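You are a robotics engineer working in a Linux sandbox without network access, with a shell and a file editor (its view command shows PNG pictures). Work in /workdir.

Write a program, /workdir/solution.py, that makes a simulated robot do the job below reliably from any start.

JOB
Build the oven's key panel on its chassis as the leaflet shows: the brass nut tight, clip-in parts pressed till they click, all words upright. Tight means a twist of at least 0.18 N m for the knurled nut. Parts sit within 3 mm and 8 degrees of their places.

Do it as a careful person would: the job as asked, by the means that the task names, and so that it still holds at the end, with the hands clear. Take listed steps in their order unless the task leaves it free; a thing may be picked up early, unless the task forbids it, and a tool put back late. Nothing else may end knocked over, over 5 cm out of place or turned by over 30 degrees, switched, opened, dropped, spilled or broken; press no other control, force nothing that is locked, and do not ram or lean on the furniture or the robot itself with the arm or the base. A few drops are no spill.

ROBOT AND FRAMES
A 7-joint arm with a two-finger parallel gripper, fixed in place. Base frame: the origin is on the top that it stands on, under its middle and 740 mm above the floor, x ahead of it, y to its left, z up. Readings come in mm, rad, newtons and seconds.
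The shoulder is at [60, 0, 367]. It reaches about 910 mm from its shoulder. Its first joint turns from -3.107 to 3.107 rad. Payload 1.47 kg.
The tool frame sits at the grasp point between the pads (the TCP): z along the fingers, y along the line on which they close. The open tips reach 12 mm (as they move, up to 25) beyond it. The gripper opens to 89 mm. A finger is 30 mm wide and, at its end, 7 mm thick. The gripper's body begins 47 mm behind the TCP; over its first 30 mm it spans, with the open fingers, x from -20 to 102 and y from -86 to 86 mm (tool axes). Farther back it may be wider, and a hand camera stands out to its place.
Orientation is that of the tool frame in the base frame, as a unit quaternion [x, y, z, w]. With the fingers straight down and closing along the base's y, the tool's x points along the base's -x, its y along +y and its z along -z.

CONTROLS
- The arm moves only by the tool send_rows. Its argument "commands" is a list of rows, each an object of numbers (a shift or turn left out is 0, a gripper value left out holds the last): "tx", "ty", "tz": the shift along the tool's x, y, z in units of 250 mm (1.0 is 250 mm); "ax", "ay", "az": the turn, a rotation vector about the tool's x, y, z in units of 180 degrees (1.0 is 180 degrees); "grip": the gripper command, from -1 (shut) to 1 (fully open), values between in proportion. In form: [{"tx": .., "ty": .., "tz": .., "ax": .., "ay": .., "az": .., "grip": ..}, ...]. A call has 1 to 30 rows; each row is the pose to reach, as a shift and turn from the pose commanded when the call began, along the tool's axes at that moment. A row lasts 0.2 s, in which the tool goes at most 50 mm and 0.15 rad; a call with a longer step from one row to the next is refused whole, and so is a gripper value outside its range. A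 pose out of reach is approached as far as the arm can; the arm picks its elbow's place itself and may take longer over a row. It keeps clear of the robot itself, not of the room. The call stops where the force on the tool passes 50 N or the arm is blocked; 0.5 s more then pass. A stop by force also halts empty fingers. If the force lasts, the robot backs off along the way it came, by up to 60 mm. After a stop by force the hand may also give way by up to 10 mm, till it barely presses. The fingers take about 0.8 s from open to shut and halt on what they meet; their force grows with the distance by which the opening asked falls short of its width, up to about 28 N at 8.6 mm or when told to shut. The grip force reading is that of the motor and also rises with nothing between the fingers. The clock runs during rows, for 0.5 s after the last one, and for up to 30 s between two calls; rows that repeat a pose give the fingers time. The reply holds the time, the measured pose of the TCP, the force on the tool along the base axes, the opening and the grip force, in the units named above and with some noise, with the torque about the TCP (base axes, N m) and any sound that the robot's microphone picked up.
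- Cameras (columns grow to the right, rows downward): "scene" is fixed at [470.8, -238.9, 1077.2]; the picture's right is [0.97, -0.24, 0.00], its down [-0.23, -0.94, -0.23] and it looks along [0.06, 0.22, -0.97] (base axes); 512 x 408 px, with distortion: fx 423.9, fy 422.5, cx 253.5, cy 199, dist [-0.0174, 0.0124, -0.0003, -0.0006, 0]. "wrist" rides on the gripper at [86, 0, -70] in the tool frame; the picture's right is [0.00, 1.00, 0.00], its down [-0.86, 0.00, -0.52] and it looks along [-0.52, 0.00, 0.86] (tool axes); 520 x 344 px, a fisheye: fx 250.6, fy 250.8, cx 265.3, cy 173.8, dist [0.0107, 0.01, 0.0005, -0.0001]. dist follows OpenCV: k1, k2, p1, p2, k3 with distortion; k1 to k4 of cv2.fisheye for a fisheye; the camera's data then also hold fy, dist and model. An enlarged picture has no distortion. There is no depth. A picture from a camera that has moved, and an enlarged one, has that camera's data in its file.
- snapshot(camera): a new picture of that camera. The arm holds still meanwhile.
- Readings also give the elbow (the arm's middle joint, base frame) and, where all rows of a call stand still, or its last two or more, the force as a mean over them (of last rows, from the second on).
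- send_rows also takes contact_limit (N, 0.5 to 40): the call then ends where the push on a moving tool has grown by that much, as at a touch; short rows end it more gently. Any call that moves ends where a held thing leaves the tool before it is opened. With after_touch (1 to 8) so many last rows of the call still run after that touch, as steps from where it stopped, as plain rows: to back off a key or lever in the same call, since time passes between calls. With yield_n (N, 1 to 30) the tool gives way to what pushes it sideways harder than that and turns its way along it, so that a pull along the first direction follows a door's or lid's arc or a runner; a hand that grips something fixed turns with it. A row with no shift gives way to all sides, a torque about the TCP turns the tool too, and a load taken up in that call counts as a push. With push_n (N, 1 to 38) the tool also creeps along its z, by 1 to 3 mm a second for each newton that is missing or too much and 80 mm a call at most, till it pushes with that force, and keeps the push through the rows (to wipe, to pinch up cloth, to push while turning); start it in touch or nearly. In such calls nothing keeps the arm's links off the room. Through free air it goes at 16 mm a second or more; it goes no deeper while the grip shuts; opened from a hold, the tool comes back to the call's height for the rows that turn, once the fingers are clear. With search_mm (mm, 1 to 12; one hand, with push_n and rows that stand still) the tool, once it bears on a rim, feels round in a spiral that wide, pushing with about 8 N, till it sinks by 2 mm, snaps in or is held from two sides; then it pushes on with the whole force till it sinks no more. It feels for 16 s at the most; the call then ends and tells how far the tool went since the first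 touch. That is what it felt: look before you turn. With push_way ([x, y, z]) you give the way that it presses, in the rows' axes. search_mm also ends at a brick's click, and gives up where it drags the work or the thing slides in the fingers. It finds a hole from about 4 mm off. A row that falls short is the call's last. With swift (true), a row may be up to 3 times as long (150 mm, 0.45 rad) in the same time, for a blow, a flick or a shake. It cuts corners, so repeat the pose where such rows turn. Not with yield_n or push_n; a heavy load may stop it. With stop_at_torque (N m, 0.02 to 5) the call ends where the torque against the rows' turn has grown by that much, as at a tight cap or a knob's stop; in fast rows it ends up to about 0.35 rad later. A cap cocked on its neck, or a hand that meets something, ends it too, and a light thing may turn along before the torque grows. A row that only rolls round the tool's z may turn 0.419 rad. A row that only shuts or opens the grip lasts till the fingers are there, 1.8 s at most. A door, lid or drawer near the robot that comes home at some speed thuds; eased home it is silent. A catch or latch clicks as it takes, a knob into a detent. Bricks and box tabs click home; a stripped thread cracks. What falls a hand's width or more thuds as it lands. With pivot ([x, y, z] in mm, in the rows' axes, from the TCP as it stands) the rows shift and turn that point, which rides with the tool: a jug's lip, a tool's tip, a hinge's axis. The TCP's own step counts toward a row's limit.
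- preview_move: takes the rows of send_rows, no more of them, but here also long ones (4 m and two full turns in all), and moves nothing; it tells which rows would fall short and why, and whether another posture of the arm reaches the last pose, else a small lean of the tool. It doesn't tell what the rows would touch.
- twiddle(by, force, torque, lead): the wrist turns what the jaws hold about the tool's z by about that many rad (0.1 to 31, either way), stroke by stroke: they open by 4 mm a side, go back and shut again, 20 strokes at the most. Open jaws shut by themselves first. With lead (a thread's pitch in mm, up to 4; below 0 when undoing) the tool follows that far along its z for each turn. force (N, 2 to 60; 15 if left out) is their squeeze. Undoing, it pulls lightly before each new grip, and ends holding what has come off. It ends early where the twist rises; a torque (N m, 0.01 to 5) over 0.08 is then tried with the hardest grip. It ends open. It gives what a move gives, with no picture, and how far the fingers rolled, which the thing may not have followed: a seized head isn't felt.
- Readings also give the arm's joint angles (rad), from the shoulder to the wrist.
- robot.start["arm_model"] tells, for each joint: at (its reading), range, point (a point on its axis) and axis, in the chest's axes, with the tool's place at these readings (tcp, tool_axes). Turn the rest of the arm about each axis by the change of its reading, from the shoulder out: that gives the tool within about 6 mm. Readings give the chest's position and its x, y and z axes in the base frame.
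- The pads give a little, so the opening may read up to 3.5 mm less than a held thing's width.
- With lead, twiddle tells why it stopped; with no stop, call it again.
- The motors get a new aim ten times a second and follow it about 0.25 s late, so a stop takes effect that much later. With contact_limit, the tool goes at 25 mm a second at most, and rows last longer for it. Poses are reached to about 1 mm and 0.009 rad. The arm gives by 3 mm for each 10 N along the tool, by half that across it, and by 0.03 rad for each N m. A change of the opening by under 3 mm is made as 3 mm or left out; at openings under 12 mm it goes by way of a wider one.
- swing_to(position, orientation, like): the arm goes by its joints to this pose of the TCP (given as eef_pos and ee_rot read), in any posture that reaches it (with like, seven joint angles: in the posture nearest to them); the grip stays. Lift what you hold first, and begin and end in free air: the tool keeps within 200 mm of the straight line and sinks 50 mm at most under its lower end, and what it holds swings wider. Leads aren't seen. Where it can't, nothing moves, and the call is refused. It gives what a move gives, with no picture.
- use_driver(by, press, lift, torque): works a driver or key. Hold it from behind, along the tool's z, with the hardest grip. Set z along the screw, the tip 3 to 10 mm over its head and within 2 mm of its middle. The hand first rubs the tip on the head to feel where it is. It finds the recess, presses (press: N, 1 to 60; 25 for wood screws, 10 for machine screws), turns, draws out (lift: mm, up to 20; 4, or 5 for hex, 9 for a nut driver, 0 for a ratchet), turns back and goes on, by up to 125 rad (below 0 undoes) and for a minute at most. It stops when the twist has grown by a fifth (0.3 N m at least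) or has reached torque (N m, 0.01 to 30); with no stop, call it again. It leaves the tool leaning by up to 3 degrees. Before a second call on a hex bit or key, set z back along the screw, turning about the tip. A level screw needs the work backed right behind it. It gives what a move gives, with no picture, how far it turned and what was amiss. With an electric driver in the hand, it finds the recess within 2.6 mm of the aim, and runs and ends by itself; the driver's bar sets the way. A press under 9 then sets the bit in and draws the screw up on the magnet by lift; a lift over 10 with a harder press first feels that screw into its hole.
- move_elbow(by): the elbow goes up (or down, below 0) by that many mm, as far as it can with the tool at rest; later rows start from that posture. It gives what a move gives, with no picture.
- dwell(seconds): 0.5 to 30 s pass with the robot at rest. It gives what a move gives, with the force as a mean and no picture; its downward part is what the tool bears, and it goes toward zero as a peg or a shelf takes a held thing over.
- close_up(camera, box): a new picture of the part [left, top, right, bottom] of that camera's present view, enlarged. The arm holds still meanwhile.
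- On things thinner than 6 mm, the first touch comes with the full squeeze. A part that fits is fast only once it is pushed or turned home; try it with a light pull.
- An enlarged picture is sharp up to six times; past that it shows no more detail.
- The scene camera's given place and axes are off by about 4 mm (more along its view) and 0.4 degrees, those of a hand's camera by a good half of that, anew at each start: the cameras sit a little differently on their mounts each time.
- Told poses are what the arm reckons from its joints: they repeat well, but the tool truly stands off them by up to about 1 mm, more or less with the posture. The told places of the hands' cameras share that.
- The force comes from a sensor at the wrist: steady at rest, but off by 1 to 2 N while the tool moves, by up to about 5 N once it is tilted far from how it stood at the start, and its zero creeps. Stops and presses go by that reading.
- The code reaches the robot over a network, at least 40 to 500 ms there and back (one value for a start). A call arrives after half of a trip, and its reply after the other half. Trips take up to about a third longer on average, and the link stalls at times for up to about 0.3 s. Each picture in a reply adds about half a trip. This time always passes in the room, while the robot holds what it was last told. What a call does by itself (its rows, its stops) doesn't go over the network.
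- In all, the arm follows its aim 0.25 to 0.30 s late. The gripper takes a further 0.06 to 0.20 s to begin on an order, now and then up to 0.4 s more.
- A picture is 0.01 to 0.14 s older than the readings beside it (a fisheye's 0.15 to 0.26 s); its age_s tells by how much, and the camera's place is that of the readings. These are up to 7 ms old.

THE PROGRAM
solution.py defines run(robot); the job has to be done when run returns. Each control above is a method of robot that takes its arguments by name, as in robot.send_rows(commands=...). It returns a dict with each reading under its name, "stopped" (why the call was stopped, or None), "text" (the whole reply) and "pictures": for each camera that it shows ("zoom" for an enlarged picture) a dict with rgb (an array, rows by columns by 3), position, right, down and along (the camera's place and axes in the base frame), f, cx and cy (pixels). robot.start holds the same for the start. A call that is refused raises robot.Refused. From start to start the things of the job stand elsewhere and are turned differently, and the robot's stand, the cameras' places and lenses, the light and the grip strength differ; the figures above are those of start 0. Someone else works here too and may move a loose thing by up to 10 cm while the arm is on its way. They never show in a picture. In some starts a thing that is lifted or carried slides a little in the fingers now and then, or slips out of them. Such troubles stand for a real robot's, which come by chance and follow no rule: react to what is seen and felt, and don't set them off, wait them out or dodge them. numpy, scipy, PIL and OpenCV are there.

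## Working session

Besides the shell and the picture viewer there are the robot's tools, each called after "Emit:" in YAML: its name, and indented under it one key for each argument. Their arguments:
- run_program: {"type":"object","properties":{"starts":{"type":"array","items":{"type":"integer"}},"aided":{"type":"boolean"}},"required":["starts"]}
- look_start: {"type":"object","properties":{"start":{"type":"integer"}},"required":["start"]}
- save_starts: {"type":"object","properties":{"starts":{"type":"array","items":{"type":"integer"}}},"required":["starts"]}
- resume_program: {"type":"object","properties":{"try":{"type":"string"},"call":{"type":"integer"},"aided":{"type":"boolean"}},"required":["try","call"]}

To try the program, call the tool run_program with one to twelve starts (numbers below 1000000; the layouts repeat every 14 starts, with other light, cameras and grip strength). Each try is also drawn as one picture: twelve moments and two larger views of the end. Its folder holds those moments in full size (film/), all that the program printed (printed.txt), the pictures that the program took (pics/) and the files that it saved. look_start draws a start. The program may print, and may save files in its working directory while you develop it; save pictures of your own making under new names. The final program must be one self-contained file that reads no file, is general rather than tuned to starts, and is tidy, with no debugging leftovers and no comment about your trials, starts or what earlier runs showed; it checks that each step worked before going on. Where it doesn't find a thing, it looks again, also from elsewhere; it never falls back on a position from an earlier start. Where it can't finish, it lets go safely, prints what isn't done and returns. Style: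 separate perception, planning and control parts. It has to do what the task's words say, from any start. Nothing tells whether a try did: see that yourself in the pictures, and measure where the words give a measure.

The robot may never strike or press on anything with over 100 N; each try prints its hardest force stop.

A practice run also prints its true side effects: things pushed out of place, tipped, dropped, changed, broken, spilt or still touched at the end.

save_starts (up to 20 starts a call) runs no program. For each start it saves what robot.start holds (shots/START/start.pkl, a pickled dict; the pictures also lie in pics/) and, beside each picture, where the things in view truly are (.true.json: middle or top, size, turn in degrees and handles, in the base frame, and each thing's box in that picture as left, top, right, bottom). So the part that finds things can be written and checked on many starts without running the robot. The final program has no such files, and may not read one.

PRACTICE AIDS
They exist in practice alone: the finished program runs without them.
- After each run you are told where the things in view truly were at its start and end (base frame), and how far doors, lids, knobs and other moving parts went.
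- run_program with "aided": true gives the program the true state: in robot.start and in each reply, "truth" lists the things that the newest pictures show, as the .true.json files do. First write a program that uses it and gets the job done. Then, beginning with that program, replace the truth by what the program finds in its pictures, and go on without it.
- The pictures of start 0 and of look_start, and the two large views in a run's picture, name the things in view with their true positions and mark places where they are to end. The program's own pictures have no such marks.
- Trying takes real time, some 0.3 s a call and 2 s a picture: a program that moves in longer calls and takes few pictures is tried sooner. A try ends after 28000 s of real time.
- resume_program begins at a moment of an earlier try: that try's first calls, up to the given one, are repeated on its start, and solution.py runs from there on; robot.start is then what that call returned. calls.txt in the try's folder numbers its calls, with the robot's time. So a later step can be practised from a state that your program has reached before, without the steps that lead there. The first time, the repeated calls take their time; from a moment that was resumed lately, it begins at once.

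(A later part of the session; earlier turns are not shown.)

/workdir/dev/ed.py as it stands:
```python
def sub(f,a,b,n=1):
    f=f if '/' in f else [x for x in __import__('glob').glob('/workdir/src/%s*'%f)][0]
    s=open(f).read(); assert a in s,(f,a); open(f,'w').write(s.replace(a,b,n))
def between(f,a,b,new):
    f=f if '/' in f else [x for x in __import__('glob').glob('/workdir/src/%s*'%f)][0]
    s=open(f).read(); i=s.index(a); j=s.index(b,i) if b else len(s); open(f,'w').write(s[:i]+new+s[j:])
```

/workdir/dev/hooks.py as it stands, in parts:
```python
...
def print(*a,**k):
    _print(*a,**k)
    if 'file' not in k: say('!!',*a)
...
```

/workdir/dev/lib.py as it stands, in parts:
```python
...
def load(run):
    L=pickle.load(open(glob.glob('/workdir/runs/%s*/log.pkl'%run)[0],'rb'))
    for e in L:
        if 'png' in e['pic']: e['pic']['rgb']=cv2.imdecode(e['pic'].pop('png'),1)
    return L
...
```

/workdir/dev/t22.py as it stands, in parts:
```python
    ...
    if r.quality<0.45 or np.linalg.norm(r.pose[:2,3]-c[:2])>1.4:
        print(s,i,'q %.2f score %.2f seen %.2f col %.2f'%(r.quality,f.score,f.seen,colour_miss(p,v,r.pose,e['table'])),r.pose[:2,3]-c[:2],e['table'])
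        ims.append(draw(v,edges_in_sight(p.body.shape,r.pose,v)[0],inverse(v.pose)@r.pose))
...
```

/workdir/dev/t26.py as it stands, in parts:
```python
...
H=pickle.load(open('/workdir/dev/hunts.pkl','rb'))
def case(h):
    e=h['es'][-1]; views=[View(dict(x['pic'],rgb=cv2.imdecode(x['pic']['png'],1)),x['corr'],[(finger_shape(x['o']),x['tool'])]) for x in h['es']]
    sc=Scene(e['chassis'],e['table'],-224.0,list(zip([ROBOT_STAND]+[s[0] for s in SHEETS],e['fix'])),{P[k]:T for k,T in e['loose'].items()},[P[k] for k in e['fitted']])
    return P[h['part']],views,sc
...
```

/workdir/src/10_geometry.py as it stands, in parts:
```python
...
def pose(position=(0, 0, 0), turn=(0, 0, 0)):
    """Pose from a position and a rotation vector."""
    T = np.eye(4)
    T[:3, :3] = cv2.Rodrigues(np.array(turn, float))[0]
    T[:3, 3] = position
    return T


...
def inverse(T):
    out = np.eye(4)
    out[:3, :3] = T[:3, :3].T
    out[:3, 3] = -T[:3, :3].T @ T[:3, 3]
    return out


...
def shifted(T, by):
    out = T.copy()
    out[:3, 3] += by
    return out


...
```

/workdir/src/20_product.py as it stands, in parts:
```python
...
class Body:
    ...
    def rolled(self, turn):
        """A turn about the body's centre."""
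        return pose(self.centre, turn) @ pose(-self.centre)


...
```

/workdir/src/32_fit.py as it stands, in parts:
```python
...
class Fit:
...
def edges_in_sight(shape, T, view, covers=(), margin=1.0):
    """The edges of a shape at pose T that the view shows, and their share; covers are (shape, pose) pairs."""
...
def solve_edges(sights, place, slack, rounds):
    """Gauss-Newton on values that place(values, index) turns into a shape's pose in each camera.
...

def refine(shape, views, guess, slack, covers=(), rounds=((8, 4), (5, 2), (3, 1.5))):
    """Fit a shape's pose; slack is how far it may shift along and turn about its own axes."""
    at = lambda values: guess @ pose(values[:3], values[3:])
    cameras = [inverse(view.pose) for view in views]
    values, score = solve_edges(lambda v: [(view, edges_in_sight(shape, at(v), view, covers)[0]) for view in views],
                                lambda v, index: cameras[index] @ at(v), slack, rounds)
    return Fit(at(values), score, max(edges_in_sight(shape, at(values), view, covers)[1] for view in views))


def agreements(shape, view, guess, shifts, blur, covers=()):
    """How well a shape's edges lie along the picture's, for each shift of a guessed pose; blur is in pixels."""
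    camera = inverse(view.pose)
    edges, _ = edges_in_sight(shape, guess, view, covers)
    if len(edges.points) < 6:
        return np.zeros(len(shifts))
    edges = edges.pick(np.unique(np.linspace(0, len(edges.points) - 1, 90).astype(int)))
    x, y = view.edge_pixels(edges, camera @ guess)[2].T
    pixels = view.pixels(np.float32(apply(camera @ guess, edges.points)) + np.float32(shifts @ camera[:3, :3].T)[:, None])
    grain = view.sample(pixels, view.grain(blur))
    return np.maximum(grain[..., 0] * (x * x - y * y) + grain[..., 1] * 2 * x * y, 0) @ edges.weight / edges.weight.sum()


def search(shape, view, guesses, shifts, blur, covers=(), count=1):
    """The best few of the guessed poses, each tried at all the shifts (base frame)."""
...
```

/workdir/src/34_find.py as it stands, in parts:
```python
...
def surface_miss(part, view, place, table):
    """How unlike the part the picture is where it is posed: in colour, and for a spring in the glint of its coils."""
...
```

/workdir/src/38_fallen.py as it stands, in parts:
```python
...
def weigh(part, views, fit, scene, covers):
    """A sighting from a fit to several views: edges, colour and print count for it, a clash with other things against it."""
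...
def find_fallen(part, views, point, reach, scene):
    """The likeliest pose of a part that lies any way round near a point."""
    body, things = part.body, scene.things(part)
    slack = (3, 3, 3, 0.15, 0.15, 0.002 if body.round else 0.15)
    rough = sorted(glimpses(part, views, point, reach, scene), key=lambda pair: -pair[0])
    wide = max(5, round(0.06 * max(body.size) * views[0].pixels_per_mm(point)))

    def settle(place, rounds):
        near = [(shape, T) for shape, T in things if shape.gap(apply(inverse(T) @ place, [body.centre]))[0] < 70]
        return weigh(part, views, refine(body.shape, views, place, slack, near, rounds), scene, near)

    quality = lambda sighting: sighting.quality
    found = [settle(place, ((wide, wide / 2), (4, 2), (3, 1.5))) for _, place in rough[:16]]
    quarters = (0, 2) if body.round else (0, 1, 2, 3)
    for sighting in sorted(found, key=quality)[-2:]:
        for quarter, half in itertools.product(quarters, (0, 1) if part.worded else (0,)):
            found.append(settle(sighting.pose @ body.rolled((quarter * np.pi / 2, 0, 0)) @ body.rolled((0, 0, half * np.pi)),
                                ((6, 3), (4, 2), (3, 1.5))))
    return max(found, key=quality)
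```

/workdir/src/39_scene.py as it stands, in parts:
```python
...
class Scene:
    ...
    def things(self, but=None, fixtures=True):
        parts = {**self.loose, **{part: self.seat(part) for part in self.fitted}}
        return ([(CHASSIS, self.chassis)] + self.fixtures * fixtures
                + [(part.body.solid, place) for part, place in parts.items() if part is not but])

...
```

```bash
cd /workdir; cat src/74_fit.py; cat dev/t26.py dev/t27.py dev/hooks.py
```

```text
class Fitter:
    """Takes the parts one by one and fits them."""

    NEAR = 27.0     # how far short of a grasp the hand stops for a look
    HOVER = 9.0     # how far above its guides a part is held for a look
    TRIES = 24      # how often a part may be taken, set down or sought
    # Where a part is tried, in mm from its place, while it stands on the rim of its guides.
    SIDESTEPS = ((0, 0), (1.3, 0), (-1.3, 0), (0, 1.1), (0, -1.1), (2.6, 0), (-2.6, 0))

    def __init__(self, arm, surveyor):
        self.arm, self.surveyor, self.scene, self.planner = arm, surveyor, surveyor.scene, surveyor.planner
        self.grasp = None        # of the part in the hand
        self.as_taken = None     # its place and a view of it as the jaws shut
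        self.doubt = None        # "moved" or "fallen", where the part in work has to be looked for
        self.read = False        # its print was read when it was last looked for
        self.tight = False       # the nut has taken its torque
        self.failed = []         # tool poses of the grasps that were tried on it in vain

    def fit(self, part):
        """Bring a part home, starting over after a setback."""
        self.doubt, self.read, self.failed = None, False, []
        for _ in range(self.TRIES):
            try:
                self.advance(part)
            except Setback as setback:
                print(f"{part.name}: {setback}")
                if self.grasp and not self.holds():
                    self.release(part, self.arm.tool @ inverse(self.grasp.hold), "fallen")
                self.withdraw(part)
            if part in self.scene.fitted:
                return
        if self.holds():
            self.give_up(part)
        raise Impasse(f"the {part.name} could not be fitted")

    def advance(self, part):
        """Do the next thing that a part needs."""
        if self.grasp:
            self.set_down(part)
        elif self.doubt or part not in self.scene.loose:
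            self.read, self.doubt = self.surveyor.look_for(part, self.doubt == "fallen"), None
        elif self.scene.in_guides(part) and (part.joint != "thread" or self.tight):
            self.finish(part)
        elif self.take(part) and self.grasp.direct:
            self.insert(part, self.line_up(part))

    def holds(self):
        return self.grasp is not None and self.grasp.widths[0] - 4 < self.arm.opening < self.grasp.widths[1] + 1.5

    def check_hold(self):
        if not self.holds():
            raise Setback("it slipped out of the fingers")

    def release(self, part, place, doubt=None):
        """Note that a part is out of the hand, and about where."""
        self.grasp, self.scene.loose[part], self.doubt, self.read = None, place, doubt, False

    def withdraw(self, part):
        """Take a low hand straight up, or back along the fingers where that has more room."""
        arm, things = self.arm, self.scene.things(part)
        if arm.tool[2, 3] < 125:
            ways = (shifted(arm.aim, STANDOFF * UP), backed(arm.aim, STANDOFF))
            arm.move(max(ways, key=lambda tool: self.planner.hand_room(tool, arm.opening, things, (0,))), step=20)

    def give_up(self, part):
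        """Free the hand: on a free spot if it can, or else on what is under it."""
        try:
            self.set_down(part)
        except Setback:
            self.arm.feel(shifted(self.arm.aim, (12 - self.arm.tool[2, 3]) * UP))
            self.arm.move(opening=min(self.arm.opening + RELEASE, FULL_OPENING))

    def sight(self, part):
        """A close look at a part that stands on the table; where it is another of its build, the two trade places."""
        scene, guess = self.scene, self.scene.loose[part]
        view = self.arm.look(apply(guess, part.body.corners(14)))
        kin = [part] + [other for other in self.surveyor.wanted if other.body is part.body and other is not part]
        sighting = sight_standing(kin, view, guess, scene.table, scene.things(part))
        if sighting.quality < 0.3:
            self.doubt = "moved"
            raise Setback("it is not where it was seen")
        if not (sighting.legible or self.read):
            self.doubt = "fallen"
            raise Setback("its print can't be read")
        if sighting.part is not part:
            scene.loose[part] = scene.loose.get(sighting.part, guess)
        scene.loose[sighting.part] = sighting.pose
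        return sighting.part is part

    def take(self, part):
        """Pick a part up; returns False where a close look shows that it has to be reached in another way."""
        arm, biases = self.arm, [(tool, 6.0) for tool in self.failed]
        grasp = planned = self.planner.grasp(part, arm.joints, biases)
        if planned is None:
            self.doubt = "fallen"
            raise Setback("no way to take it was found")
        self.failed.append(planned.tool)
        if planned.opening < arm.opening - 3:
            arm.move(opening=planned.opening)
        self.surveyor.travel(planned.joints)
        arm.move(backed(planned.tool, self.NEAR), opening=planned.opening, hold=2)
        if stands(planned.place):
            grasp = self.sight(part) and self.planner.grasp(part, arm.joints, biases + [(planned.tool, -4.0)])
        taken = bool(grasp) and angle_between(planned.tool, grasp.tool) < 0.3
        if taken:
            self.close_on(part, grasp)
        else:
            arm.move(backed(planned.tool, STANDOFF), step=25)
        self.failed.pop()
        return taken

    def close_on(self, part, grasp):
        """Go the last stretch to a grasp, shut the jaws and lift the part a little."""
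        arm = self.arm
        if arm.move(backed(grasp.tool, self.NEAR - 2), grasp.tool, opening=grasp.opening, step=5, contact_limit=5):
            arm.move(opening=0)
            self.grasp = grasp
        if not self.holds():
            arm.move(opening=grasp.opening)
            self.release(part, grasp.place, "fallen")
            raise Setback("the jaws did not get it")
        del self.scene.loose[part]
        if stands(grasp.place):
            grasp.hold = settled(inverse(grasp.place) @ arm.tool)
        if grasp.direct:
            place = arm.tool @ inverse(grasp.hold)
            self.as_taken = (place, arm.look(apply(place, part.body.corners(8))))
        arm.move(shifted(arm.aim, 15 * UP), step=8)
        self.check_hold()

    def carry(self, part, goal):
        """Take the held part to a pose: low, so that it would not fall far, or by a swing where there is no such way."""
        arm, hold = self.arm, self.grasp.hold
        for _ in range(2):
            path = self.planner.carry(part, self.grasp, arm.joints, arm.aim @ inverse(hold), goal)
            arrived = path is not None and arm.move(path[0], *path[:-1], path[-2], path[-1], hold=2)
            self.check_hold()
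            if arrived:
                return
            self.withdraw(part)
            self.check_hold()
        self.surveyor.travel(self.planner.reachable([backed(goal @ hold, -CARRY_HEIGHT)])[0][0], part, hold)
        arm.move(goal @ hold, step=20, hold=2)
        self.check_hold()

    def set_down(self, part):
        """Put the held part on a free spot of the table, upright or a quarter turn nearer to that."""
        arm, grasp, blocked = self.arm, self.grasp, []
        for spot in self.planner.rest_spots(part, grasp, (arm.aim @ inverse(grasp.hold))[:3, 3] * (1, 1, 0)):
            if any(np.linalg.norm(spot[:3, 3] - point) < 50 for point in blocked):
                continue
            let_go, lying = (spot @ place for place in grasp.landing)
            self.carry(part, shifted(let_go, CARRY_HEIGHT * UP))
            arm.feel(shifted(let_go @ grasp.hold, -8 * UP))
            self.check_hold()
            if self.height(let_go) < 13:
                arm.move(opening=min(grasp.widths[1] + 9, FULL_OPENING))
                self.release(part, lying, None if stands(grasp.place) else "fallen")
                arm.move(backed(arm.aim, STANDOFF), step=25)
                return
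            blocked.append(spot[:3, 3])
            arm.move(shifted(arm.aim, 15 * UP))
        raise Setback("no free spot was found to set it down")

    def line_up(self, part):
        """Hold a part over its place, see that it sits in the fingers as it did, and return where its home is."""
        arm, scene, seat = self.arm, self.scene, self.scene.seat(part)
        self.carry(part, shifted(seat, (part.body.entry + self.HOVER) * UP))
        held = arm.tool @ inverse(self.grasp.hold)
        view = arm.look(np.r_[apply(held, part.body.corners(8)), apply(seat, part.body.corners(22))])
        if has_slid(part.body, *self.as_taken, view):
            raise Setback("it slid in the fingers")
        fit = refine(scene.assembly(), [view], scene.chassis, (0.7, 0.7, 0.1, 0.001, 0.001, 0.001), [(part.body.solid, held)])
        return shifted(seat, np.clip(0.7 * (fit.pose @ inverse(scene.chassis) @ seat - seat)[:3, 3], -0.7, 0.7) * (1, 1, 0))

    def height(self, home):
        """How far the held part is above its home, if it has not slid."""
        return (self.arm.tool @ inverse(self.grasp.hold))[2, 3] - home[2, 3]

    def enter(self, part, home):
        """Lower the held part into its guides with a light push."""
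        arm, body = self.arm, part.body
        for x, y in self.SIDESTEPS:
            tool = home @ flat_pose(x, y) @ self.grasp.hold
            arm.move(shifted(tool, (body.entry + 4) * UP), step=5)
            arm.feel(shifted(tool, -3 * UP))
            for _ in range(8):
                before = self.height(home)
                self.check_hold()
                arm.press(7)
                if self.height(home) < body.guided:
                    return
                if before - self.height(home) < 0.5:
                    break
            arm.press(0)
        raise Setback("it did not go into its guides")

    def click(self, forces):
        """Press harder step by step; returns whether the clip was heard."""
        for force in forces:
            if "snap" not in self.arm.heard:
                self.arm.press(force)
        return "snap" in self.arm.heard

    def let_go(self, part, home):
        arm, tool = self.arm, home @ self.grasp.hold
        arm.press(1)
        arm.move(opening=self.grasp.widths[0] + RELEASE)
        self.release(part, home, "fallen")
        arm.move(shifted(arm.aim, 10 * UP), shifted(tool, 45 * UP), step=15, hold=1)

    def prodding(self, part):
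        """The tool pose with the shut finger tips on a part that is home."""
        height, turn = part.body.prod
        return self.scene.chassis @ flat_pose(*part.seat) @ tool_pose((0, 0, height + tip_reach(0)), turn)

    def prod(self, part):
        """Press a part that stands in its guides with the shut finger tips, till it clicks or is felt to be home."""
        arm, tool = self.arm, self.prodding(part)
        arm.heard.clear()
        arm.move(shifted(tool, 45 * UP), shifted(tool, 16 * UP), opening=0, step=12)
        arm.feel(shifted(tool, -4 * UP))
        clicked = self.click((15, 27, 38, 38))
        arm.press(4)
        level = arm.tool[2, 3] - tool[2, 3]
        arm.move(shifted(tool, 45 * UP), step=15)
        if not clicked and abs(level) > 1.0:
            raise Setback("it did not click")

    def screw(self, part, home):
        """Run the nut down its thread and tighten it."""
        arm, tool, start = self.arm, home @ self.grasp.hold, self.height(home)
        arm.press(2)
        turned, tight = 0.0, False
        for _ in range(6):
            reply = arm.call("twiddle", by=19.0, force=15, torque=NUT_TORQUE, lead=THREAD_PITCH)
            turned += reply["fingers rolled"]
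            arm.aim, tight = arm.tool, "torque" in (reply["stopped"] or "")
            height = start - THREAD_PITCH * turned / (2 * np.pi)
            if tight:
                break
            arm.move(tool_pose(tool[:3, 3] + (max(height, 0) + 0.5) * UP, yaw_of(arm.tool)))
        if tight and height > 2.5:
            arm.call("twiddle", by=-min(turned + 7, 31), force=40, lead=-THREAD_PITCH)
            arm.aim = arm.tool
            raise Setback("it bound on the thread")
        self.release(part, home, "fallen")
        arm.move(shifted(arm.aim, 45 * UP), step=15, hold=1)
        if not tight:
            raise Setback("it did not come tight")
        self.tight = True

    def insert(self, part, home):
        self.arm.heard.clear()
        self.enter(part, home)
        if part.joint == "thread":
            self.screw(part, home)
        else:
            clicked = part.joint == "rest" or self.click((14, 19, 23, 23))
            self.let_go(part, home)
            if not clicked:
                self.prod(part)
        self.confirm(part)

    def confirm(self, part):
        """See that a part that was let go is on its place."""
        scene, seat = self.scene, self.scene.seat(part)
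        view = self.arm.look(apply(seat, part.body.corners(16)))
        fit = refine(part.body.shape, [view], seat, (0.7, 0.7, 0.3, 0.005, 0.005, 0.01), scene.things(part))
        if fit.score < 0.36 or np.linalg.norm((fit.pose - seat)[:3, 3]) > 2.5:
            raise Setback("it is not seen on its place")
        scene.mark_fitted(part)
        self.arm.move(shifted(self.arm.aim, 30 * UP))

    def finish(self, part):
        """Make sure of a part that was found in its guides."""
        if part.joint == "clip":
            self.doubt = "fallen"
            self.surveyor.travel(self.planner.reachable([self.prodding(part)])[0][0])
            self.prod(part)
            self.withdraw(part)
        self.scene.mark_fitted(part)


def build(arm, surveyor):
    fitter = Fitter(arm, surveyor)
    for part in surveyor.wanted:
        fitter.fit(part)


def run(robot):
    arm = Arm(robot)
    surveyor = Surveyor(arm, leaflet_steps())
    try:
        surveyor.find_bench()
        surveyor.survey()
        build(arm, surveyor)
    except (Setback, Impasse) as reason:
        print(f"Stopped: {reason}")
    arm.move(shifted(arm.aim, max(200 - arm.tool[2, 3], 5) * UP))
    left = [part.name for part in surveyor.wanted]
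    print("Not done: " + ", ".join(left) if left else "The key panel is built.")
exec(open('/workdir/dev/t18.py').read().split("if __name__")[0])
import time,re
cv2.setNumThreads(1)
parts=leaflet_steps(); P={p.name:p for p in parts}
H=pickle.load(open('/workdir/dev/hunts.pkl','rb'))
def case(h):
    e=h['es'][-1]; views=[View(dict(x['pic'],rgb=cv2.imdecode(x['pic']['png'],1)),x['corr'],[(finger_shape(x['o']),x['tool'])]) for x in h['es']]
    sc=Scene(e['chassis'],e['table'],-224.0,list(zip([ROBOT_STAND]+[s[0] for s in SHEETS],e['fix'])),{P[k]:T for k,T in e['loose'].items()},[P[k] for k in e['fitted']])
    return P[h['part']],views,sc
def verdict(h,part,s):
    t=h['truth']; c=apply(s.pose,part.body.centre); tilt=np.degrees(np.arccos(np.clip(s.pose[2,2],-1,1)))
    if t is None or np.linalg.norm((t['centre']-h['point'])[:2])>h['reach']+10: return 'absent',0,tilt
    err=np.linalg.norm(c-t['centre']); dt=abs(tilt-t['tilt'])
    if part.body.either_end: dt=min(dt,abs(180-tilt-t['tilt']))
    return ('ok' if err<2.6 and dt<9 else 'BAD'),err,tilt
if __name__=='__main__':
  out={}
  for k,h in enumerate(H):
    if k%2!=int(sys.argv[1]) or (len(sys.argv)>2 and not re.search(sys.argv[2],'#%d %s %s'%(k,h['run'],h['part']))): continue
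    part,views,sc=case(h); t0=time.time(); s=find_fallen(part,views,h['point'],h['reach'],sc); v,err,tilt=verdict(h,part,s); t=h['truth']
    print('#%d'%k,h['run'],h['part'],v,'q %.2f'%s.quality,'err %.1f tilt %.0f'%(err,tilt),'true',t and (t['tilt'],t['centre'][2]),'%.0fs'%(time.time()-t0),flush=True)
    out[k]=s.pose; pickle.dump(out,open('/tmp/found%s.pkl'%sys.argv[1],'wb'))
exec(open('/workdir/dev/t26.py').read().split("if __name__=='__main__':\n  out")[0])
F={}
for f in glob.glob('/tmp/found?.pkl'): F.update(pickle.load(open(f,'rb')))
ims=[]; nv=int(sys.argv[2])
for k in map(int,sys.argv[1].split(',')):
    h=H[k]; part,views,sc=case(h)
    for v in views[:nv]:
        im=draw(v,edges_in_sight(part.body.shape,F[k],v)[0],inverse(v.pose)@F[k])
        if h['truth']: cv2.circle(im,tuple(int(x) for x in v.project(np.array(h['truth']['centre'],float))),4,(0,0,255),-1)
        cv2.putText(im,'%d %s'%(k,part.name),(3,16),0,0.55,(0,255,255),1); ims.append(im)
mont(ims,'v/a.png',int(sys.argv[3]),float(sys.argv[4]))

# ---- dev hooks ----
import pickle,time,sys,functools
np.set_printoptions(precision=2,suppress=True,linewidth=200)
_tr=open('trace.txt','w')
def say(*a): print(*a,file=_tr,flush=True)
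_print=print
def print(*a,**k):
    _print(*a,**k)
    if 'file' not in k: say('!!',*a)
LOG=[]; VERB=[True]; NCALL=[0]; START=[None]; CUR={}
_SKIP=('time','eef_pos','ee_rot','wrist_force','ft_torque','opening','grasp_force','joint angles','elbow','chest position','chest axes',"joints allow a turn about the tool's z of",'mean force','truth')
def _where():
    f=sys._getframe(2); names=[]; part=None
    while f:
        n=f.f_code.co_name
        if n not in('call','_logged','move','look','w','advance','searches','<module>','run','build','fit','_run') and f.f_globals is globals():
            names.append(n)
            if part is None and isinstance(f.f_locals.get('part'),Part) and n not in('<listcomp>',): part=f.f_locals['part']
        f=f.f_back
    return '/'.join(names[:2][::-1]),part
_call=Arm.call
def _logged(self,control,**a):
    NCALL[0]+=1; tag,part=_where()
    try: r=_call(self,control,**a)
    except Setback as e:
        say('%3d REFUSED %s %s'%(NCALL[0],tag,e)); raise
    if r.get('pictures'):
        p=list(r['pictures'].values())[0]
        LOG.append(dict(n=NCALL[0],pic=p,tool=self.tool,o=self.opening,truth=r.get('truth'),corr=self.correction.copy(),tag=tag+' '+(part.name if part else '')))
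        if 'scene' in CUR and CUR['scene']: s=CUR['scene']; LOG[-1].update(chassis=s.chassis,loose={p.name:T for p,T in s.loose.items()},fitted=[p.name for p in s.fitted],table=s.table,edge=s.edge,fix=[T for _,T in s.fixtures])
        say('%3d %s #%d %s'%(NCALL[0],control,len(LOG)-1,LOG[-1]['tag']))
    elif 'eef_pos' in r:
        extra=[l[:200] for l in r['text'].split('\n') if l.split(':')[0] not in _SKIP and 'changed by as much as was asked' not in l]
        say('%3d %-9s %s t=%.1f p=%s F=%s T=%s o=%.1f g=%.0f %s%s'%(NCALL[0],control,tag,r['time'],r['eef_pos'],r['wrist_force'],r['ft_torque'],r['opening'],r['grasp_force'],'STOP ' if r['stopped'] else '',extra or ''))
    return r
Arm.call=_logged
def after(owner,name,note):
    f=getattr(owner,name) if owner else globals()[name]
    @functools.wraps(f)
    def w(*a,**k):
        r=f(*a,**k); note(r,*a); return r
    setattr(owner,name,w) if owner else globals().__setitem__(name,w)
def before(owner,name,note):
    f=getattr(owner,name)
    @functools.wraps(f)
    def w(*a,**k):
        note(*a); return f(*a,**k)
    setattr(owner,name,w)
def _caller(): 
    f=sys._getframe(3)
    return f.f_code.co_name,f.f_locals
after(None,'sight_standing',lambda r,kin,view,guess,*a: say('  sight',kin[0].name,'' if r.part is kin[0] else 'IS '+r.part.name,'q %.2f'%r.quality,r.legible,r.pose[:2,3]-guess[:2,3],'%.1f'%np.degrees(wrap(yaw_of(r.pose)-yaw_of(guess))),'at',r.pose[:3,3]))
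after(None,'has_slid',lambda r,*a: r and say('  SLID'))
def _refined(r,shape,views,guess,*a):
    name,loc=_caller()
    if name=='line_up': say('  base %.2f %.2f'%(r.score,r.seen),(r.pose@inverse(guess)@loc['seat']-loc['seat'])[:3,3])
    if name in('confirm','is_home'): say('  done %.2f %.2f'%(r.score,r.seen),(r.pose-guess)[:3,3],np.degrees(turn_of(inverse(guess)@r.pose)))
after(None,'refine',_refined)
before(Fitter,'close_on',lambda f,part,g: say('grasp',part.name,'direct',g.direct,'cost %.1f'%g.cost,'open',g.opening,g.joints))
def _pressed(r,arm,force=None):
    f=CUR.get('fitter')
    if f and f.grasp and 'part' in CUR: say('  >> %s'%('press %d'%force if np.ndim(force)==0 else 'touch'),(arm.tool@inverse(f.grasp.hold))[:3,3]-f.scene.seat(CUR['part'])[:3,3],arm.force,arm.heard)
after(Arm,'press',_pressed); after(Arm,'feel',_pressed)
def _fit(f,part):
    CUR.update(fitter=f,part=part); s=f.scene; k=len(s.fitted)
    pickle.dump(dict(chassis=s.chassis,table=s.table,fix=[T for _,T in s.fixtures],loose={p.name:T for p,T in s.loose.items()},fitted=[p.name for p in s.fitted],corr=f.arm.correction,start=START[0],n=NCALL[0]),open('state%d.pkl'%k,'wb')); say('== state',k,part.name,'call',NCALL[0])
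before(Fitter,'fit',_fit)
def _bench(r,sv): CUR['scene']=sv.scene; say('corr',sv.arm.correction[:3,3],np.degrees(turn_of(sv.arm.correction)),'chassis',sv.scene.chassis[:3,3],np.degrees(turn_of(sv.scene.chassis)))
after(Surveyor,'find_bench',_bench)
after(Surveyor,'survey',lambda r,sv,*a: say('survey: missing',[p.name for p in sv.parts if p not in sv.scene.loose and p not in sv.scene.fitted]))
after(Surveyor,'look_for',lambda r,sv,part,*a: say('look_for',part.name,sv.scene.loose[part][:3,3],'up',sv.scene.loose[part][2,:3],r))
def _hunted(r,part,views,point,reach,scene):
    LOG[-1].update(hunt=dict(part=part.name,n=len(views),point=point,reach=reach,pose=r.pose,q=r.quality))
    say('  hunt',part.name,len(views),'at',point,'q %.2f'%r.quality,r.legible,'centre',apply(r.pose,part.body.centre),'up',r.pose[2,:3])
after(None,'find_fallen',_hunted)
after(Planner,'carry',lambda r,pl,part,g,j,s,goal: say('  carry',None if r is None else (len(r),'%.0f mm'%np.linalg.norm(np.diff(r[:,:2,3],axis=0),axis=1).sum(),'top %.0f'%(r@inverse(g.hold))[:,2,3].max()),j))
def dump():
    for e in LOG:
        p=e['pic']
        if 'rgb' in p: e['pic']=dict({k:v for k,v in p.items() if k!='rgb'},png=cv2.imencode('.png',np.asarray(p['rgb']))[1])
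    pickle.dump(LOG,open('log.pkl','wb'))
def restore(robot,path):
    parts=leaflet_steps(); P={p.name:p for p in parts}
    d=pickle.load(open(path,'rb')); now=robot.start; robot.start=d['start']; START[0]=d['start']; arm=Arm(robot); arm.reading=now; arm.aim=arm.tool; arm.correction=d['corr']; NCALL[0]=d['n']
    sv=Surveyor(arm,parts); sv.scene=Scene(d['chassis'],d['table'],-224.0,list(zip([ROBOT_STAND]+[s[0] for s in SHEETS],d['fix'])),{P[k]:T for k,T in d['loose'].items()},[P[k] for k in d['fitted']]); sv.planner=Planner(arm.kinematics,sv.scene); CUR['scene']=sv.scene
    return arm,sv,P
_run=run
def run(robot):
    START[0]=dict(robot.start)
    try: experiment(robot) if 'experiment' in globals() else _run(robot)
    finally: dump()
```

```bash
cd /workdir; export OMP_NUM_THREADS=1; (timeout 560 python3 dev/t26.py 0 > /tmp/h0.txt 2>&1 &); timeout 560 python3 dev/t26.py 1 > /tmp/h1.txt 2>&1; sleep 3; cat /tmp/h0.txt /tmp/h1.txt | sort -t'#' -k2 -n | cut -c1-150
```

```text
#0 019_start43 black cap ok q 0.82 err 1.5 tilt 1 true (0, 8.0) 6s
#1 019_start50 key frame ok q 0.83 err 1.2 tilt 0 true (0, 9.0) 5s
#2 019_start50 key frame ok q 0.72 err 1.5 tilt 0 true (0, 9.0) 4s
#3 019_start50 key frame absent q 0.29 err 0.0 tilt 77 true (0, 9.0) 5s
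#4 019_start50 key frame absent q 0.22 err 0.0 tilt 106 true (0, 9.0) 6s
#5 019_start50 key frame ok q 0.86 err 1.7 tilt 0 true (0, 9.0) 6s
#6 019_start50 key frame ok q 0.80 err 1.4 tilt 0 true (0, 9.0) 5s
#7 020_start42 switch board ok q 0.76 err 0.9 tilt 0 true (0, 30.0) 5s
#8 020_start42 beeper absent q 0.21 err 0.0 tilt 151 true (180, 7.0) 4s
#9 020_start42 START key absent q 0.89 err 0.0 tilt 89 true None 9s
#10 020_start42 yellow cap absent q 0.17 err 0.0 tilt 91 true (180, 8.0) 7s
#11 020_start42 timer knob ok q 0.73 err 1.4 tilt 0 true (0, 11.0) 3s
#12 020_start42 right spring ok q 0.68 err 1.2 tilt 89 true (90, 5.0) 3s
#13 020_start42 orange cap ok q 0.79 err 1.4 tilt 1 true (0, 8.0) 7s
#14 020_start42 white cap ok q 0.93 err 0.7 tilt 93 true (92, 35.0) 7s
#15 020_start42 black cap ok q 0.84 err 0.9 tilt 88 true (90, 7.0) 7s
#16 020_start42 left spring ok q 0.80 err 1.1 tilt 3 true (0, 7.0) 2s
#17 020_start42 STOP key absent q 0.91 err 0.0 tilt 1 true None 9s
#18 020_start42 display board absent q 0.22 err 0.0 tilt 23 true (26, 11.0) 5s
#19 020_start42 knurled nut ok q 0.74 err 1.0 tilt 0 true (0, 5.0) 5s
#20 020_start42 key frame BAD q 0.34 err 3.9 tilt 29 true (25, 27.0) 5s
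#21 020_start42 display cover ok q 0.78 err 1.5 tilt 19 true (19, 24.0) 5s
#22 020_start42 OPEN key absent q 1.00 err 0.0 tilt 2 true None 6s
#23 020_start42 scale ring ok q 0.68 err 0.7 tilt 0 true (0, 4.0) 3s
#24 020_start44 blue cap absent q 0.08 err 0.0 tilt 58 true (90, 7.0) 8s
#25 020_start44 display board ok q 0.68 err 1.0 tilt 0 true (0, 8.0) 5s
#26 020_start44 STOP key ok q 0.36 err 1.3 tilt 179 true (180, 9.0) 9s
#27 020_start44 scale ring ok q 0.43 err 1.0 tilt 65 true (66, 47.0) 3s
#28 020_start44 right spring ok q 0.75 err 2.2 tilt 5 true (180, 19.0) 4s
#29 020_start44 timer knob absent q 0.27 err 0.0 tilt 88 true (90, 18.0) 5s
#30 020_start44 switch board ok q 0.45 err 2.1 tilt 172 true (172, 32.0) 5s
#31 020_start44 left spring absent q 0.40 err 0.0 tilt 79 true (180, 19.0) 4s
#32 020_start44 display cover absent q 0.33 err 0.0 tilt 179 true None 5s
#33 020_start44 knurled nut absent q 0.26 err 0.0 tilt 86 true None 3s
#34 020_start44 white cap absent q 0.64 err 0.0 tilt 23 true None 8s
#35 020_start44 beeper absent q 0.60 err 0.0 tilt 92 true None 4s
#36 020_start44 key frame absent q 0.61 err 0.0 tilt 20 true None 5s
#37 020_start44 OPEN key absent q 0.72 err 0.0 tilt 1 true None 6s
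#38 020_start44 purple cap absent q -0.03 err 0.0 tilt 46 true None 8s
#39 020_start45 timer knob BAD q 0.63 err 1.1 tilt 3 true (180, 11.0) 3s
#40 020_start45 OPEN key absent q 0.85 err 0.0 tilt 11 true None 5s
#41 020_start45 left spring ok q 0.72 err 1.6 tilt 2 true (0, 7.0) 3s
#42 020_start45 STOP key ok q 0.80 err 1.1 tilt 1 true (0, 9.0) 8s
#43 020_start45 black cap absent q 0.84 err 0.0 tilt 89 true (90, 7.0) 7s
#44 020_start45 blue cap ok q 0.86 err 1.6 tilt 2 true (0, 8.0) 7s
#45 020_start45 purple cap ok q 0.82 err 1.1 tilt 2 true (0, 8.0) 6s
#46 020_start45 START key ok q 0.85 err 1.6 tilt 91 true (90, 8.0) 8s
#47 020_start45 switch board ok q 0.74 err 0.9 tilt 21 true (21, 9.0) 5s
#48 020_start45 knurled nut absent q -0.00 err 0.0 tilt 92 true (180, 5.0) 4s
#49 020_start45 yellow cap ok q 0.80 err 1.3 tilt 2 true (0, 8.0) 6s
#50 020_start45 scale ring ok q 0.70 err 1.2 tilt 1 true (0, 4.0) 3s
#51 020_start45 right spring ok q 0.75 err 1.5 tilt 90 true (90, 29.0) 3s
#52 020_start45 key frame ok q 0.73 err 1.1 tilt 19 true (19, 18.0) 5s
#53 020_start45 white cap absent q 0.23 err 0.0 tilt 161 true (180, 8.0) 7s
#54 020_start45 orange cap ok q 0.78 err 1.9 tilt 91 true (90, 7.0) 7s
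#55 020_start45 display cover ok q 0.68 err 0.9 tilt 20 true (20, 25.0) 5s
#56 020_start48 OPEN key absent q 1.01 err 0.0 tilt 0 true None 6s
#57 020_start48 scale ring ok q 0.70 err 1.0 tilt 23 true (23, 12.0) 3s
#58 020_start48 STOP key absent q 0.86 err 0.0 tilt 0 true None 9s
#59 020_start48 display board BAD q 0.56 err 8.7 tilt 14 true (15, 14.0) 5s
#60 020_start48 switch board ok q 0.76 err 0.2 tilt 18 true (17, 8.0) 5s
#61 020_start48 left spring ok q 0.72 err 1.1 tilt 89 true (90, 29.0) 3s
#62 020_start48 orange cap ok q 0.64 err 0.5 tilt 91 true (90, 7.0) 6s
#63 020_start48 knurled nut ok q 0.68 err 0.1 tilt 15 true (15, 32.0) 5s
#64 020_start48 yellow cap ok q 0.98 err 0.3 tilt 1 true (0, 8.0) 7s
#65 020_start48 black cap ok q 0.82 err 0.5 tilt 90 true (90, 10.0) 7s
#66 020_start48 right spring ok q 0.79 err 0.9 tilt 1 true (180, 7.0) 2s
#67 020_start48 white cap ok q 0.90 err 0.6 tilt 90 true (90, 31.0) 8s
#68 020_start48 key frame ok q 0.88 err 0.7 tilt 6 true (6, 36.0) 4s
#69 020_start48 START key absent q 0.90 err 0.0 tilt 0 true None 9s
#70 020_start48 beeper ok q 0.55 err 0.4 tilt 180 true (180, 7.0) 3s
#71 020_start48 blue cap ok q 0.88 err 0.5 tilt 1 true (0, 8.0) 6s
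#72 020_start48 display cover ok q 0.76 err 0.4 tilt 180 true (180, 10.0) 5s
#73 020_start48 timer knob absent q 0.27 err 0.0 tilt 85 true (180, -729.0) 5s
#74 020_start51 timer knob ok q 0.33 err 1.6 tilt 83 true (90, 19.0) 4s
#75 020_start51 scale ring ok q 0.63 err 0.8 tilt 0 true (0, 4.0) 3s
#76 020_start51 key frame ok q 0.77 err 1.1 tilt 6 true (6, 22.0) 5s
#77 020_start51 STOP key absent q 0.91 err 0.0 tilt 20 true None 9s
#78 020_start51 display cover ok q 0.80 err 0.7 tilt 0 true (0, 10.0) 5s
#79 020_start51 switch board ok q 0.54 err 1.2 tilt 179 true (180, 6.0) 5s
#80 020_start51 display board ok q 0.82 err 0.3 tilt 0 true (0, 8.0) 5s
#81 020_start51 blue cap ok q 0.73 err 0.7 tilt 91 true (90, 31.0) 7s
#82 020_start51 right spring ok q 0.61 err 1.3 tilt 80 true (82, 35.0) 3s
#83 020_start51 OPEN key absent q 0.90 err 0.0 tilt 31 true None 6s
#84 020_start51 knurled nut absent q 0.09 err 0.0 tilt 46 true (90, 13.0) 5s
#85 020_start51 purple cap ok q 0.82 err 1.2 tilt 1 true (0, 8.0) 6s
#86 020_start51 yellow cap ok q 0.90 err 0.9 tilt 2 true (0, 8.0) 7s
#87 020_start51 left spring BAD q 0.63 err 1.6 tilt 80 true (90, 5.0) 3s
#88 020_start51 beeper ok q 0.48 err 0.5 tilt 92 true (90, 7.0) 3s
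#89 020_start51 white cap ok q 0.87 err 0.7 tilt 90 true (90, 34.0) 7s
#90 020_start53 timer knob ok q 0.73 err 1.5 tilt 1 true (0, 11.0) 4s
#91 020_start53 STOP key absent q 0.90 err 0.0 tilt 1 true None 8s
#92 020_start53 yellow cap absent q 0.21 err 0.0 tilt 177 true (0, 8.0) 7s
#93 020_start53 knurled nut ok q 0.75 err 0.3 tilt 0 true (0, 5.0) 3s
#94 020_start53 orange cap absent q 0.16 err 0.0 tilt 142 true (90, 10.0) 7s
#95 020_start53 scale ring ok q 0.70 err 1.3 tilt 0 true (0, 4.0) 3s
#96 020_start53 key frame BAD q 0.37 err 4.2 tilt 28 true (22, 27.0) 5s
#97 020_start53 switch board ok q 0.80 err 0.3 tilt 5 true (5, 7.0) 5s
#98 020_start53 blue cap absent q 0.80 err 0.0 tilt 91 true (90, 7.0) 8s
#99 020_start53 purple cap ok q 0.59 err 1.2 tilt 180 true (180, 8.0) 7s
#100 020_start53 black cap absent q 0.19 err 0.0 tilt 105 true (90, 7.0) 7s
#101 020_start53 left spring ok q 0.75 err 1.2 tilt 89 true (90, 29.0) 4s
#102 020_start53 OPEN key absent q 1.01 err 0.0 tilt 16 true None 6s
#103 020_start53 START key absent q 0.89 err 0.0 tilt 1 true None 10s
#105 020_start53 right spring ok q 0.83 err 0.7 tilt 1 true (180, 7.0) 2s
#107 020_start53 beeper ok q 0.80 err 0.7 tilt 89 true (90, 7.0) 3s
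```

```bash
cd /workdir; export OMP_NUM_THREADS=1; python3 dev/t27.py 20,96,59,39,74,26,34,35,36 2 6 0.62
```

```text
(no output)
```

View /workdir/v/a.png

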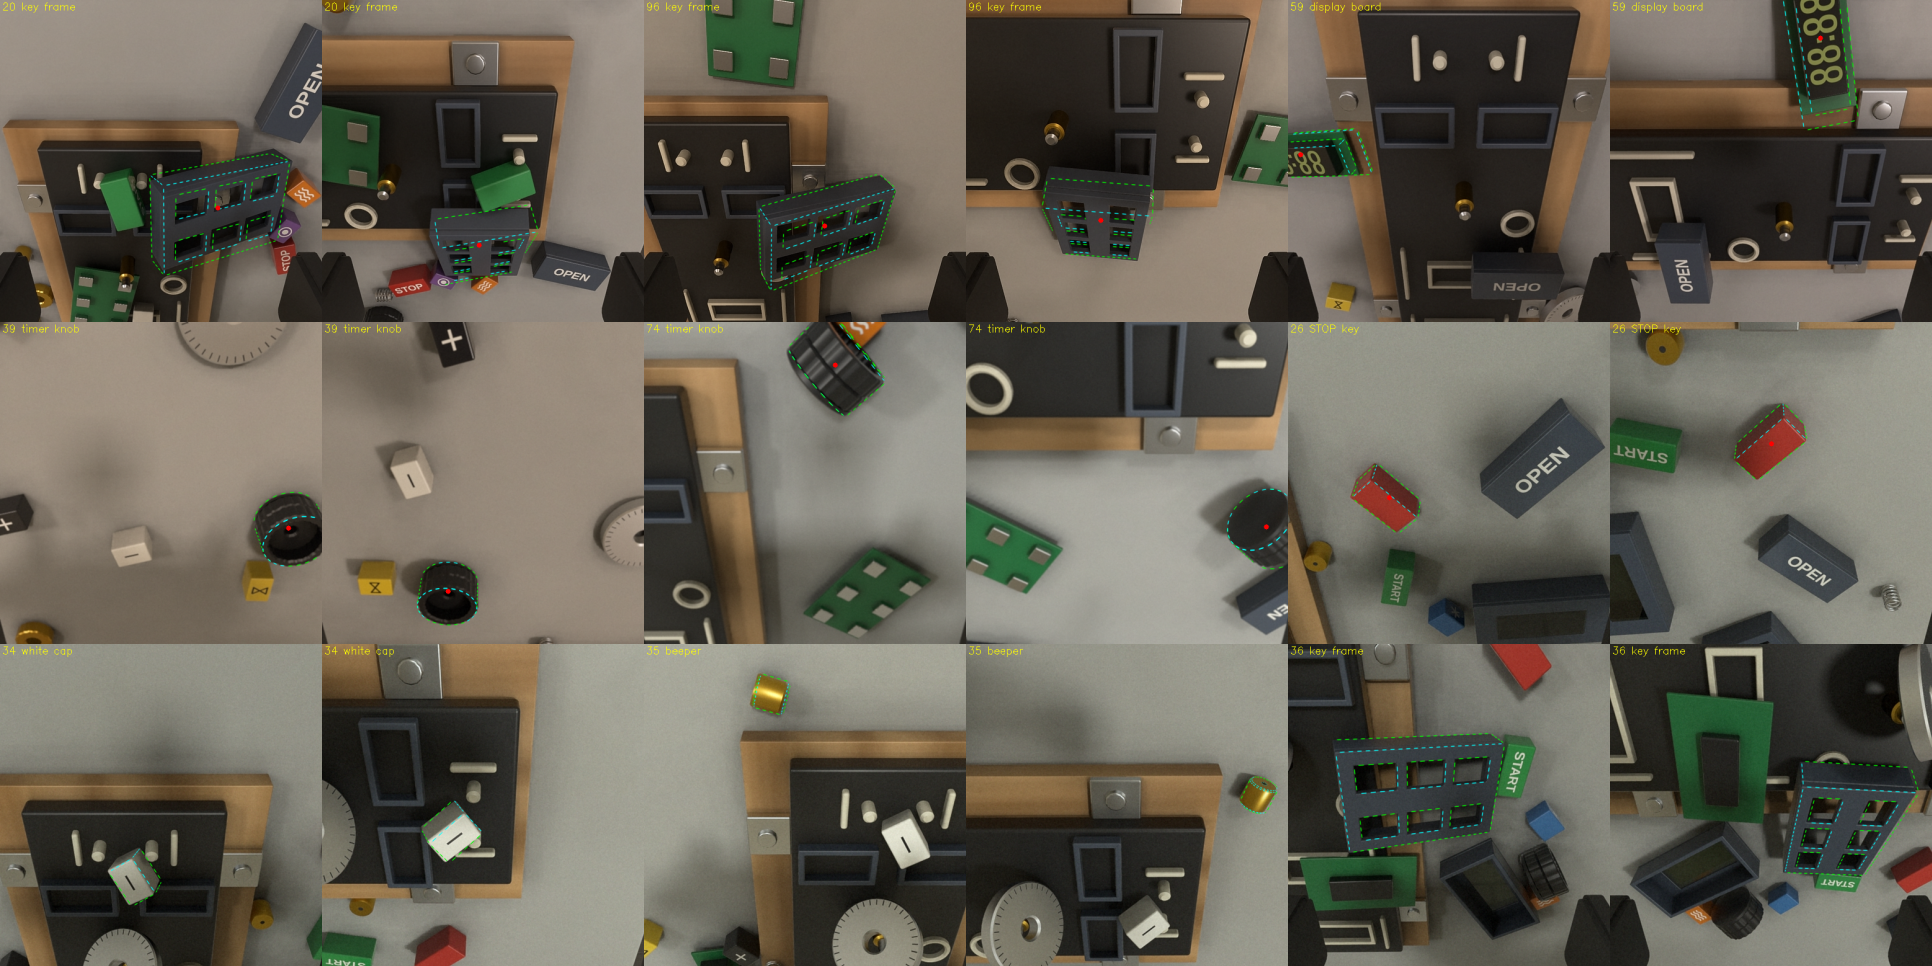

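```bash
cd /workdir; export OMP_NUM_THREADS=1; cat > dev/t29.py <<'E'
exec(open('/workdir/dev/t26.py').read().split("if __name__=='__main__':\n  out")[0])
F={}
for f in glob.glob('/tmp/found?.pkl'): F.update(pickle.load(open(f,'rb')))
for k in map(int,sys.argv[1].split(',')):
    h=H[k]; part,views,sc=case(h); body=part.body; things=sc.things(part)
    for name,T in (('as',F[k]),('flip',F[k]@body.rolled((np.pi,0,0)))):
        fit=refine(body.shape,views,T,(3,3,3,.15,.15,.002 if body.round else .15),things,((4,2),(3,1.5)))
        print(k,part.name,name,'up %.2f'%fit.pose[2,2],'score %.2f seen %.2f'%(fit.score,fit.seen),'miss',np.round([surface_miss(part,v,fit.pose,sc.table) for v in views],2),'q %.2f'%weigh(part,views,fit,sc,things).quality,'w %.0f'%sum(edges_in_sight(body.shape,fit.pose,v,things)[0].weight.sum() for v in views))
E
python3 dev/t29.py 39,11,90,74,26,27,30,88,79,70,72,99,87
```

```text
39 timer knob as up 1.00 score 0.60 seen 1.00 miss [0.   0.   0.01 0.  ] q 0.63 w 121
39 timer knob flip up -1.00 score 0.55 seen 1.00 miss [0. 0. 0. 0.] q 0.52 w 231
11 timer knob as up 1.00 score 0.70 seen 1.00 miss [0. 0. 0. 0.] q 0.73 w 177
11 timer knob flip up -1.00 score 0.44 seen 1.00 miss [0. 0. 0. 0.] q 0.41 w 301
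90 timer knob as up 1.00 score 0.69 seen 1.00 miss [0. 0. 0. 0.] q 0.72 w 175
90 timer knob flip up -1.00 score 0.45 seen 1.00 miss [0. 0. 0. 0.] q 0.42 w 298
74 timer knob as up 0.10 score 0.46 seen 1.00 miss [0. 0. 0. 0.] q 0.34 w 140
74 timer knob flip up -0.12 score 0.39 seen 1.00 miss [0.04 0.   0.   0.1 ] q 0.15 w 185
26 STOP key as up -1.00 score 0.44 seen 1.00 miss [0.01 0.   0.11 0.04] q 0.36 w 147
26 STOP key flip up 1.00 score 0.44 seen 1.00 miss [0.   0.   0.03 0.  ] q 0.27 w 147
27 scale ring as up 0.40 score 0.43 seen 1.00 miss [0.02 0.04 0.02 0.  ] q 0.43 w 197
27 scale ring flip up -0.41 score 0.45 seen 1.00 miss [0.03 0.06 1.09 0.66] q 0.08 w 170
30 switch board as up -0.99 score 0.50 seen 1.00 miss [0.   0.   0.03 0.01] q 0.46 w 382
30 switch board flip up 0.99 score 0.31 seen 1.00 miss [0.   0.   0.02 0.  ] q 0.33 w 384
88 beeper as up -0.03 score 0.53 seen 1.00 miss [0.   0.   0.05 0.1 ] q 0.48 w 140
88 beeper flip up 0.01 score 0.46 seen 1.00 miss [0.01 0.02 0.   0.  ] q 0.24 w 146
79 switch board as up -1.00 score 0.58 seen 1.00 miss [0.02 0.   0.03 0.  ] q 0.54 w 394
79 switch board flip up 1.00 score 0.42 seen 1.00 miss [0.03 0.   0.04 0.  ] q 0.43 w 380
70 beeper as up -1.00 score 0.63 seen 1.00 miss [0.01 0.01 0.03 0.03] q 0.55 w 153
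70 beeper flip up 1.00 score 0.52 seen 1.00 miss [0.   0.   0.07 0.02] q 0.36 w 182
72 display cover as up -1.00 score 0.84 seen 1.00 miss [0.05 0.05 0.08 0.04] q 0.76 w 468
72 display cover flip up 1.00 score 0.57 seen 1.00 miss [0. 0. 0. 0.] q 0.60 w 520
99 purple cap as up -1.00 score 0.73 seen 1.00 miss [0.08 0.06 0.2  0.09] q 0.59 w 120
99 purple cap flip up 1.00 score 0.73 seen 1.00 miss [0.   0.   0.03 0.  ] q 0.53 w 120
87 left spring as up 0.18 score 0.53 seen 1.00 miss [-0.09 -0.09 -0.08 -0.09] q 0.62 w 111
87 left spring flip up -0.23 score 0.53 seen 1.00 miss [-0.09 -0.09 -0.09 -0.09] q 0.61 w 96
```

```bash
cd /workdir; export OMP_NUM_THREADS=1; cat dev/ed.py; cat > /tmp/p1.py <<'E'
exec(open('/workdir/dev/ed.py').read())
between('32','def refine(','def agreements(','''def refine(shape, views, guess, slack, covers=(), rounds=((8, 4), (5, 2), (3, 1.5))):
    """Fit a shape's pose; slack is how far it may shift along and turn about its own axes.

    Of several views each may be off a little, as the arm's told poses are.
    """
    at = lambda values: guess @ pose(values[:3], values[3:6])
    cameras, several = [inverse(view.pose) for view in views], len(views) > 1
    off = lambda values, index: (*values[6 + 2 * index:8 + 2 * index], 0) if several else 0
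    values, score = solve_edges(lambda v: [(view, edges_in_sight(shape, at(v), view, covers)[0]) for view in views],
                                lambda v, index: shifted(cameras[index] @ at(v), off(v, index)),
                                [*slack] + [0.25, 0.25] * len(views) * several, rounds)
    return Fit(at(values), score, max(edges_in_sight(shape, at(values), view, covers)[1] for view in views))


''')
sub('38','''    return max(found, key=quality)''','''    best = max(found, key=quality)
    nudges = [pose(sign * 3 * axis) for axis in np.eye(3) for sign in (-1, 1)]
    nudges += [body.rolled(sign * 0.12 * axis) for axis in np.eye(3)[:2] for sign in (-1, 1)]
    return max([best] + [settle(best.pose @ nudge, ((5, 2.5), (3, 1.5), (3, 1.5))) for nudge in nudges], key=quality)''')
E
python3 /tmp/p1.py; cp /tmp/h0.txt /tmp/h0.old; cp /tmp/h1.txt /tmp/h1.old; (timeout 570 python3 dev/t26.py 0 > /tmp/h0.txt 2>&1 &); timeout 570 python3 dev/t26.py 1 > /tmp/h1.txt 2>&1; sleep 3; cat > dev/cmp.py <<'E'
import re
rd=lambda fs:{int(l[1:].split()[0]):l.strip() for f in fs for l in open(f) if l[0]=='#'}
a=rd(['/tmp/h0.old','/tmp/h1.old']); b=rd(['/tmp/h0.txt','/tmp/h1.txt'])
q=lambda l:float(re.search(r'q (-?[\d.]+)',l).group(1)); v=lambda l:re.search(r'ok|BAD|absent',l).group(0)
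for k in sorted(b):
    if k in a and (v(b[k])=='BAD' or v(a[k])!=v(b[k]) or (v(b[k])=='ok' and q(b[k])<0.6) or (v(b[k])=='absent' and 0.25<q(b[k])<0.75)): print(b[k][:110],'| was',v(a[k]),q(a[k]))
print(len(b),'mean ok q',[sum(q(l) for l in d.values() if v(l)=='ok')/sum(v(l)=='ok' for l in d.values()) for d in (a,b)])
E
python3 dev/cmp.py
```

```text
def sub(f,a,b,n=1):
    f=f if '/' in f else [x for x in __import__('glob').glob('/workdir/src/%s*'%f)][0]
    s=open(f).read(); assert a in s,(f,a); open(f,'w').write(s.replace(a,b,n))
def between(f,a,b,new):
    f=f if '/' in f else [x for x in __import__('glob').glob('/workdir/src/%s*'%f)][0]
    s=open(f).read(); i=s.index(a); j=s.index(b,i) if b else len(s); open(f,'w').write(s[:i]+new+s[j:])
#3 019_start50 key frame absent q 0.28 err 0.0 tilt 77 true (0, 9.0) 5s | was absent 0.29
#20 020_start42 key frame ok q 0.87 err 1.1 tilt 25 true (25, 27.0) 5s | was BAD 0.34
#29 020_start44 timer knob absent q 0.35 err 0.0 tilt 88 true (90, 18.0) 5s | was absent 0.27
#31 020_start44 left spring absent q 0.46 err 0.0 tilt 71 true (180, 19.0) 4s | was absent 0.4
#32 020_start44 display cover absent q 0.59 err 0.0 tilt 180 true None 5s | was absent 0.33
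#33 020_start44 knurled nut absent q 0.30 err 0.0 tilt 75 true None 3s | was absent 0.26
#39 020_start45 timer knob BAD q 0.70 err 1.2 tilt 3 true (180, 11.0) 4s | was BAD 0.63
#59 020_start48 display board BAD q 0.57 err 8.8 tilt 15 true (15, 14.0) 6s | was BAD 0.56
#70 020_start48 beeper ok q 0.58 err 0.5 tilt 179 true (180, 7.0) 4s | was ok 0.55
#73 020_start48 timer knob absent q 0.30 err 0.0 tilt 88 true (180, -729.0) 5s | was absent 0.27
#74 020_start51 timer knob BAD q 0.38 err 2.2 tilt 79 true (90, 19.0) 5s | was ok 0.33
#87 020_start51 left spring ok q 0.66 err 1.2 tilt 89 true (90, 5.0) 4s | was BAD 0.63
#88 020_start51 beeper ok q 0.51 err 0.4 tilt 91 true (90, 7.0) 3s | was ok 0.48
#96 020_start53 key frame ok q 0.91 err 0.9 tilt 22 true (22, 27.0) 5s | was BAD 0.37
106 mean ok q [0.736764705882353, 0.807910447761194]
```

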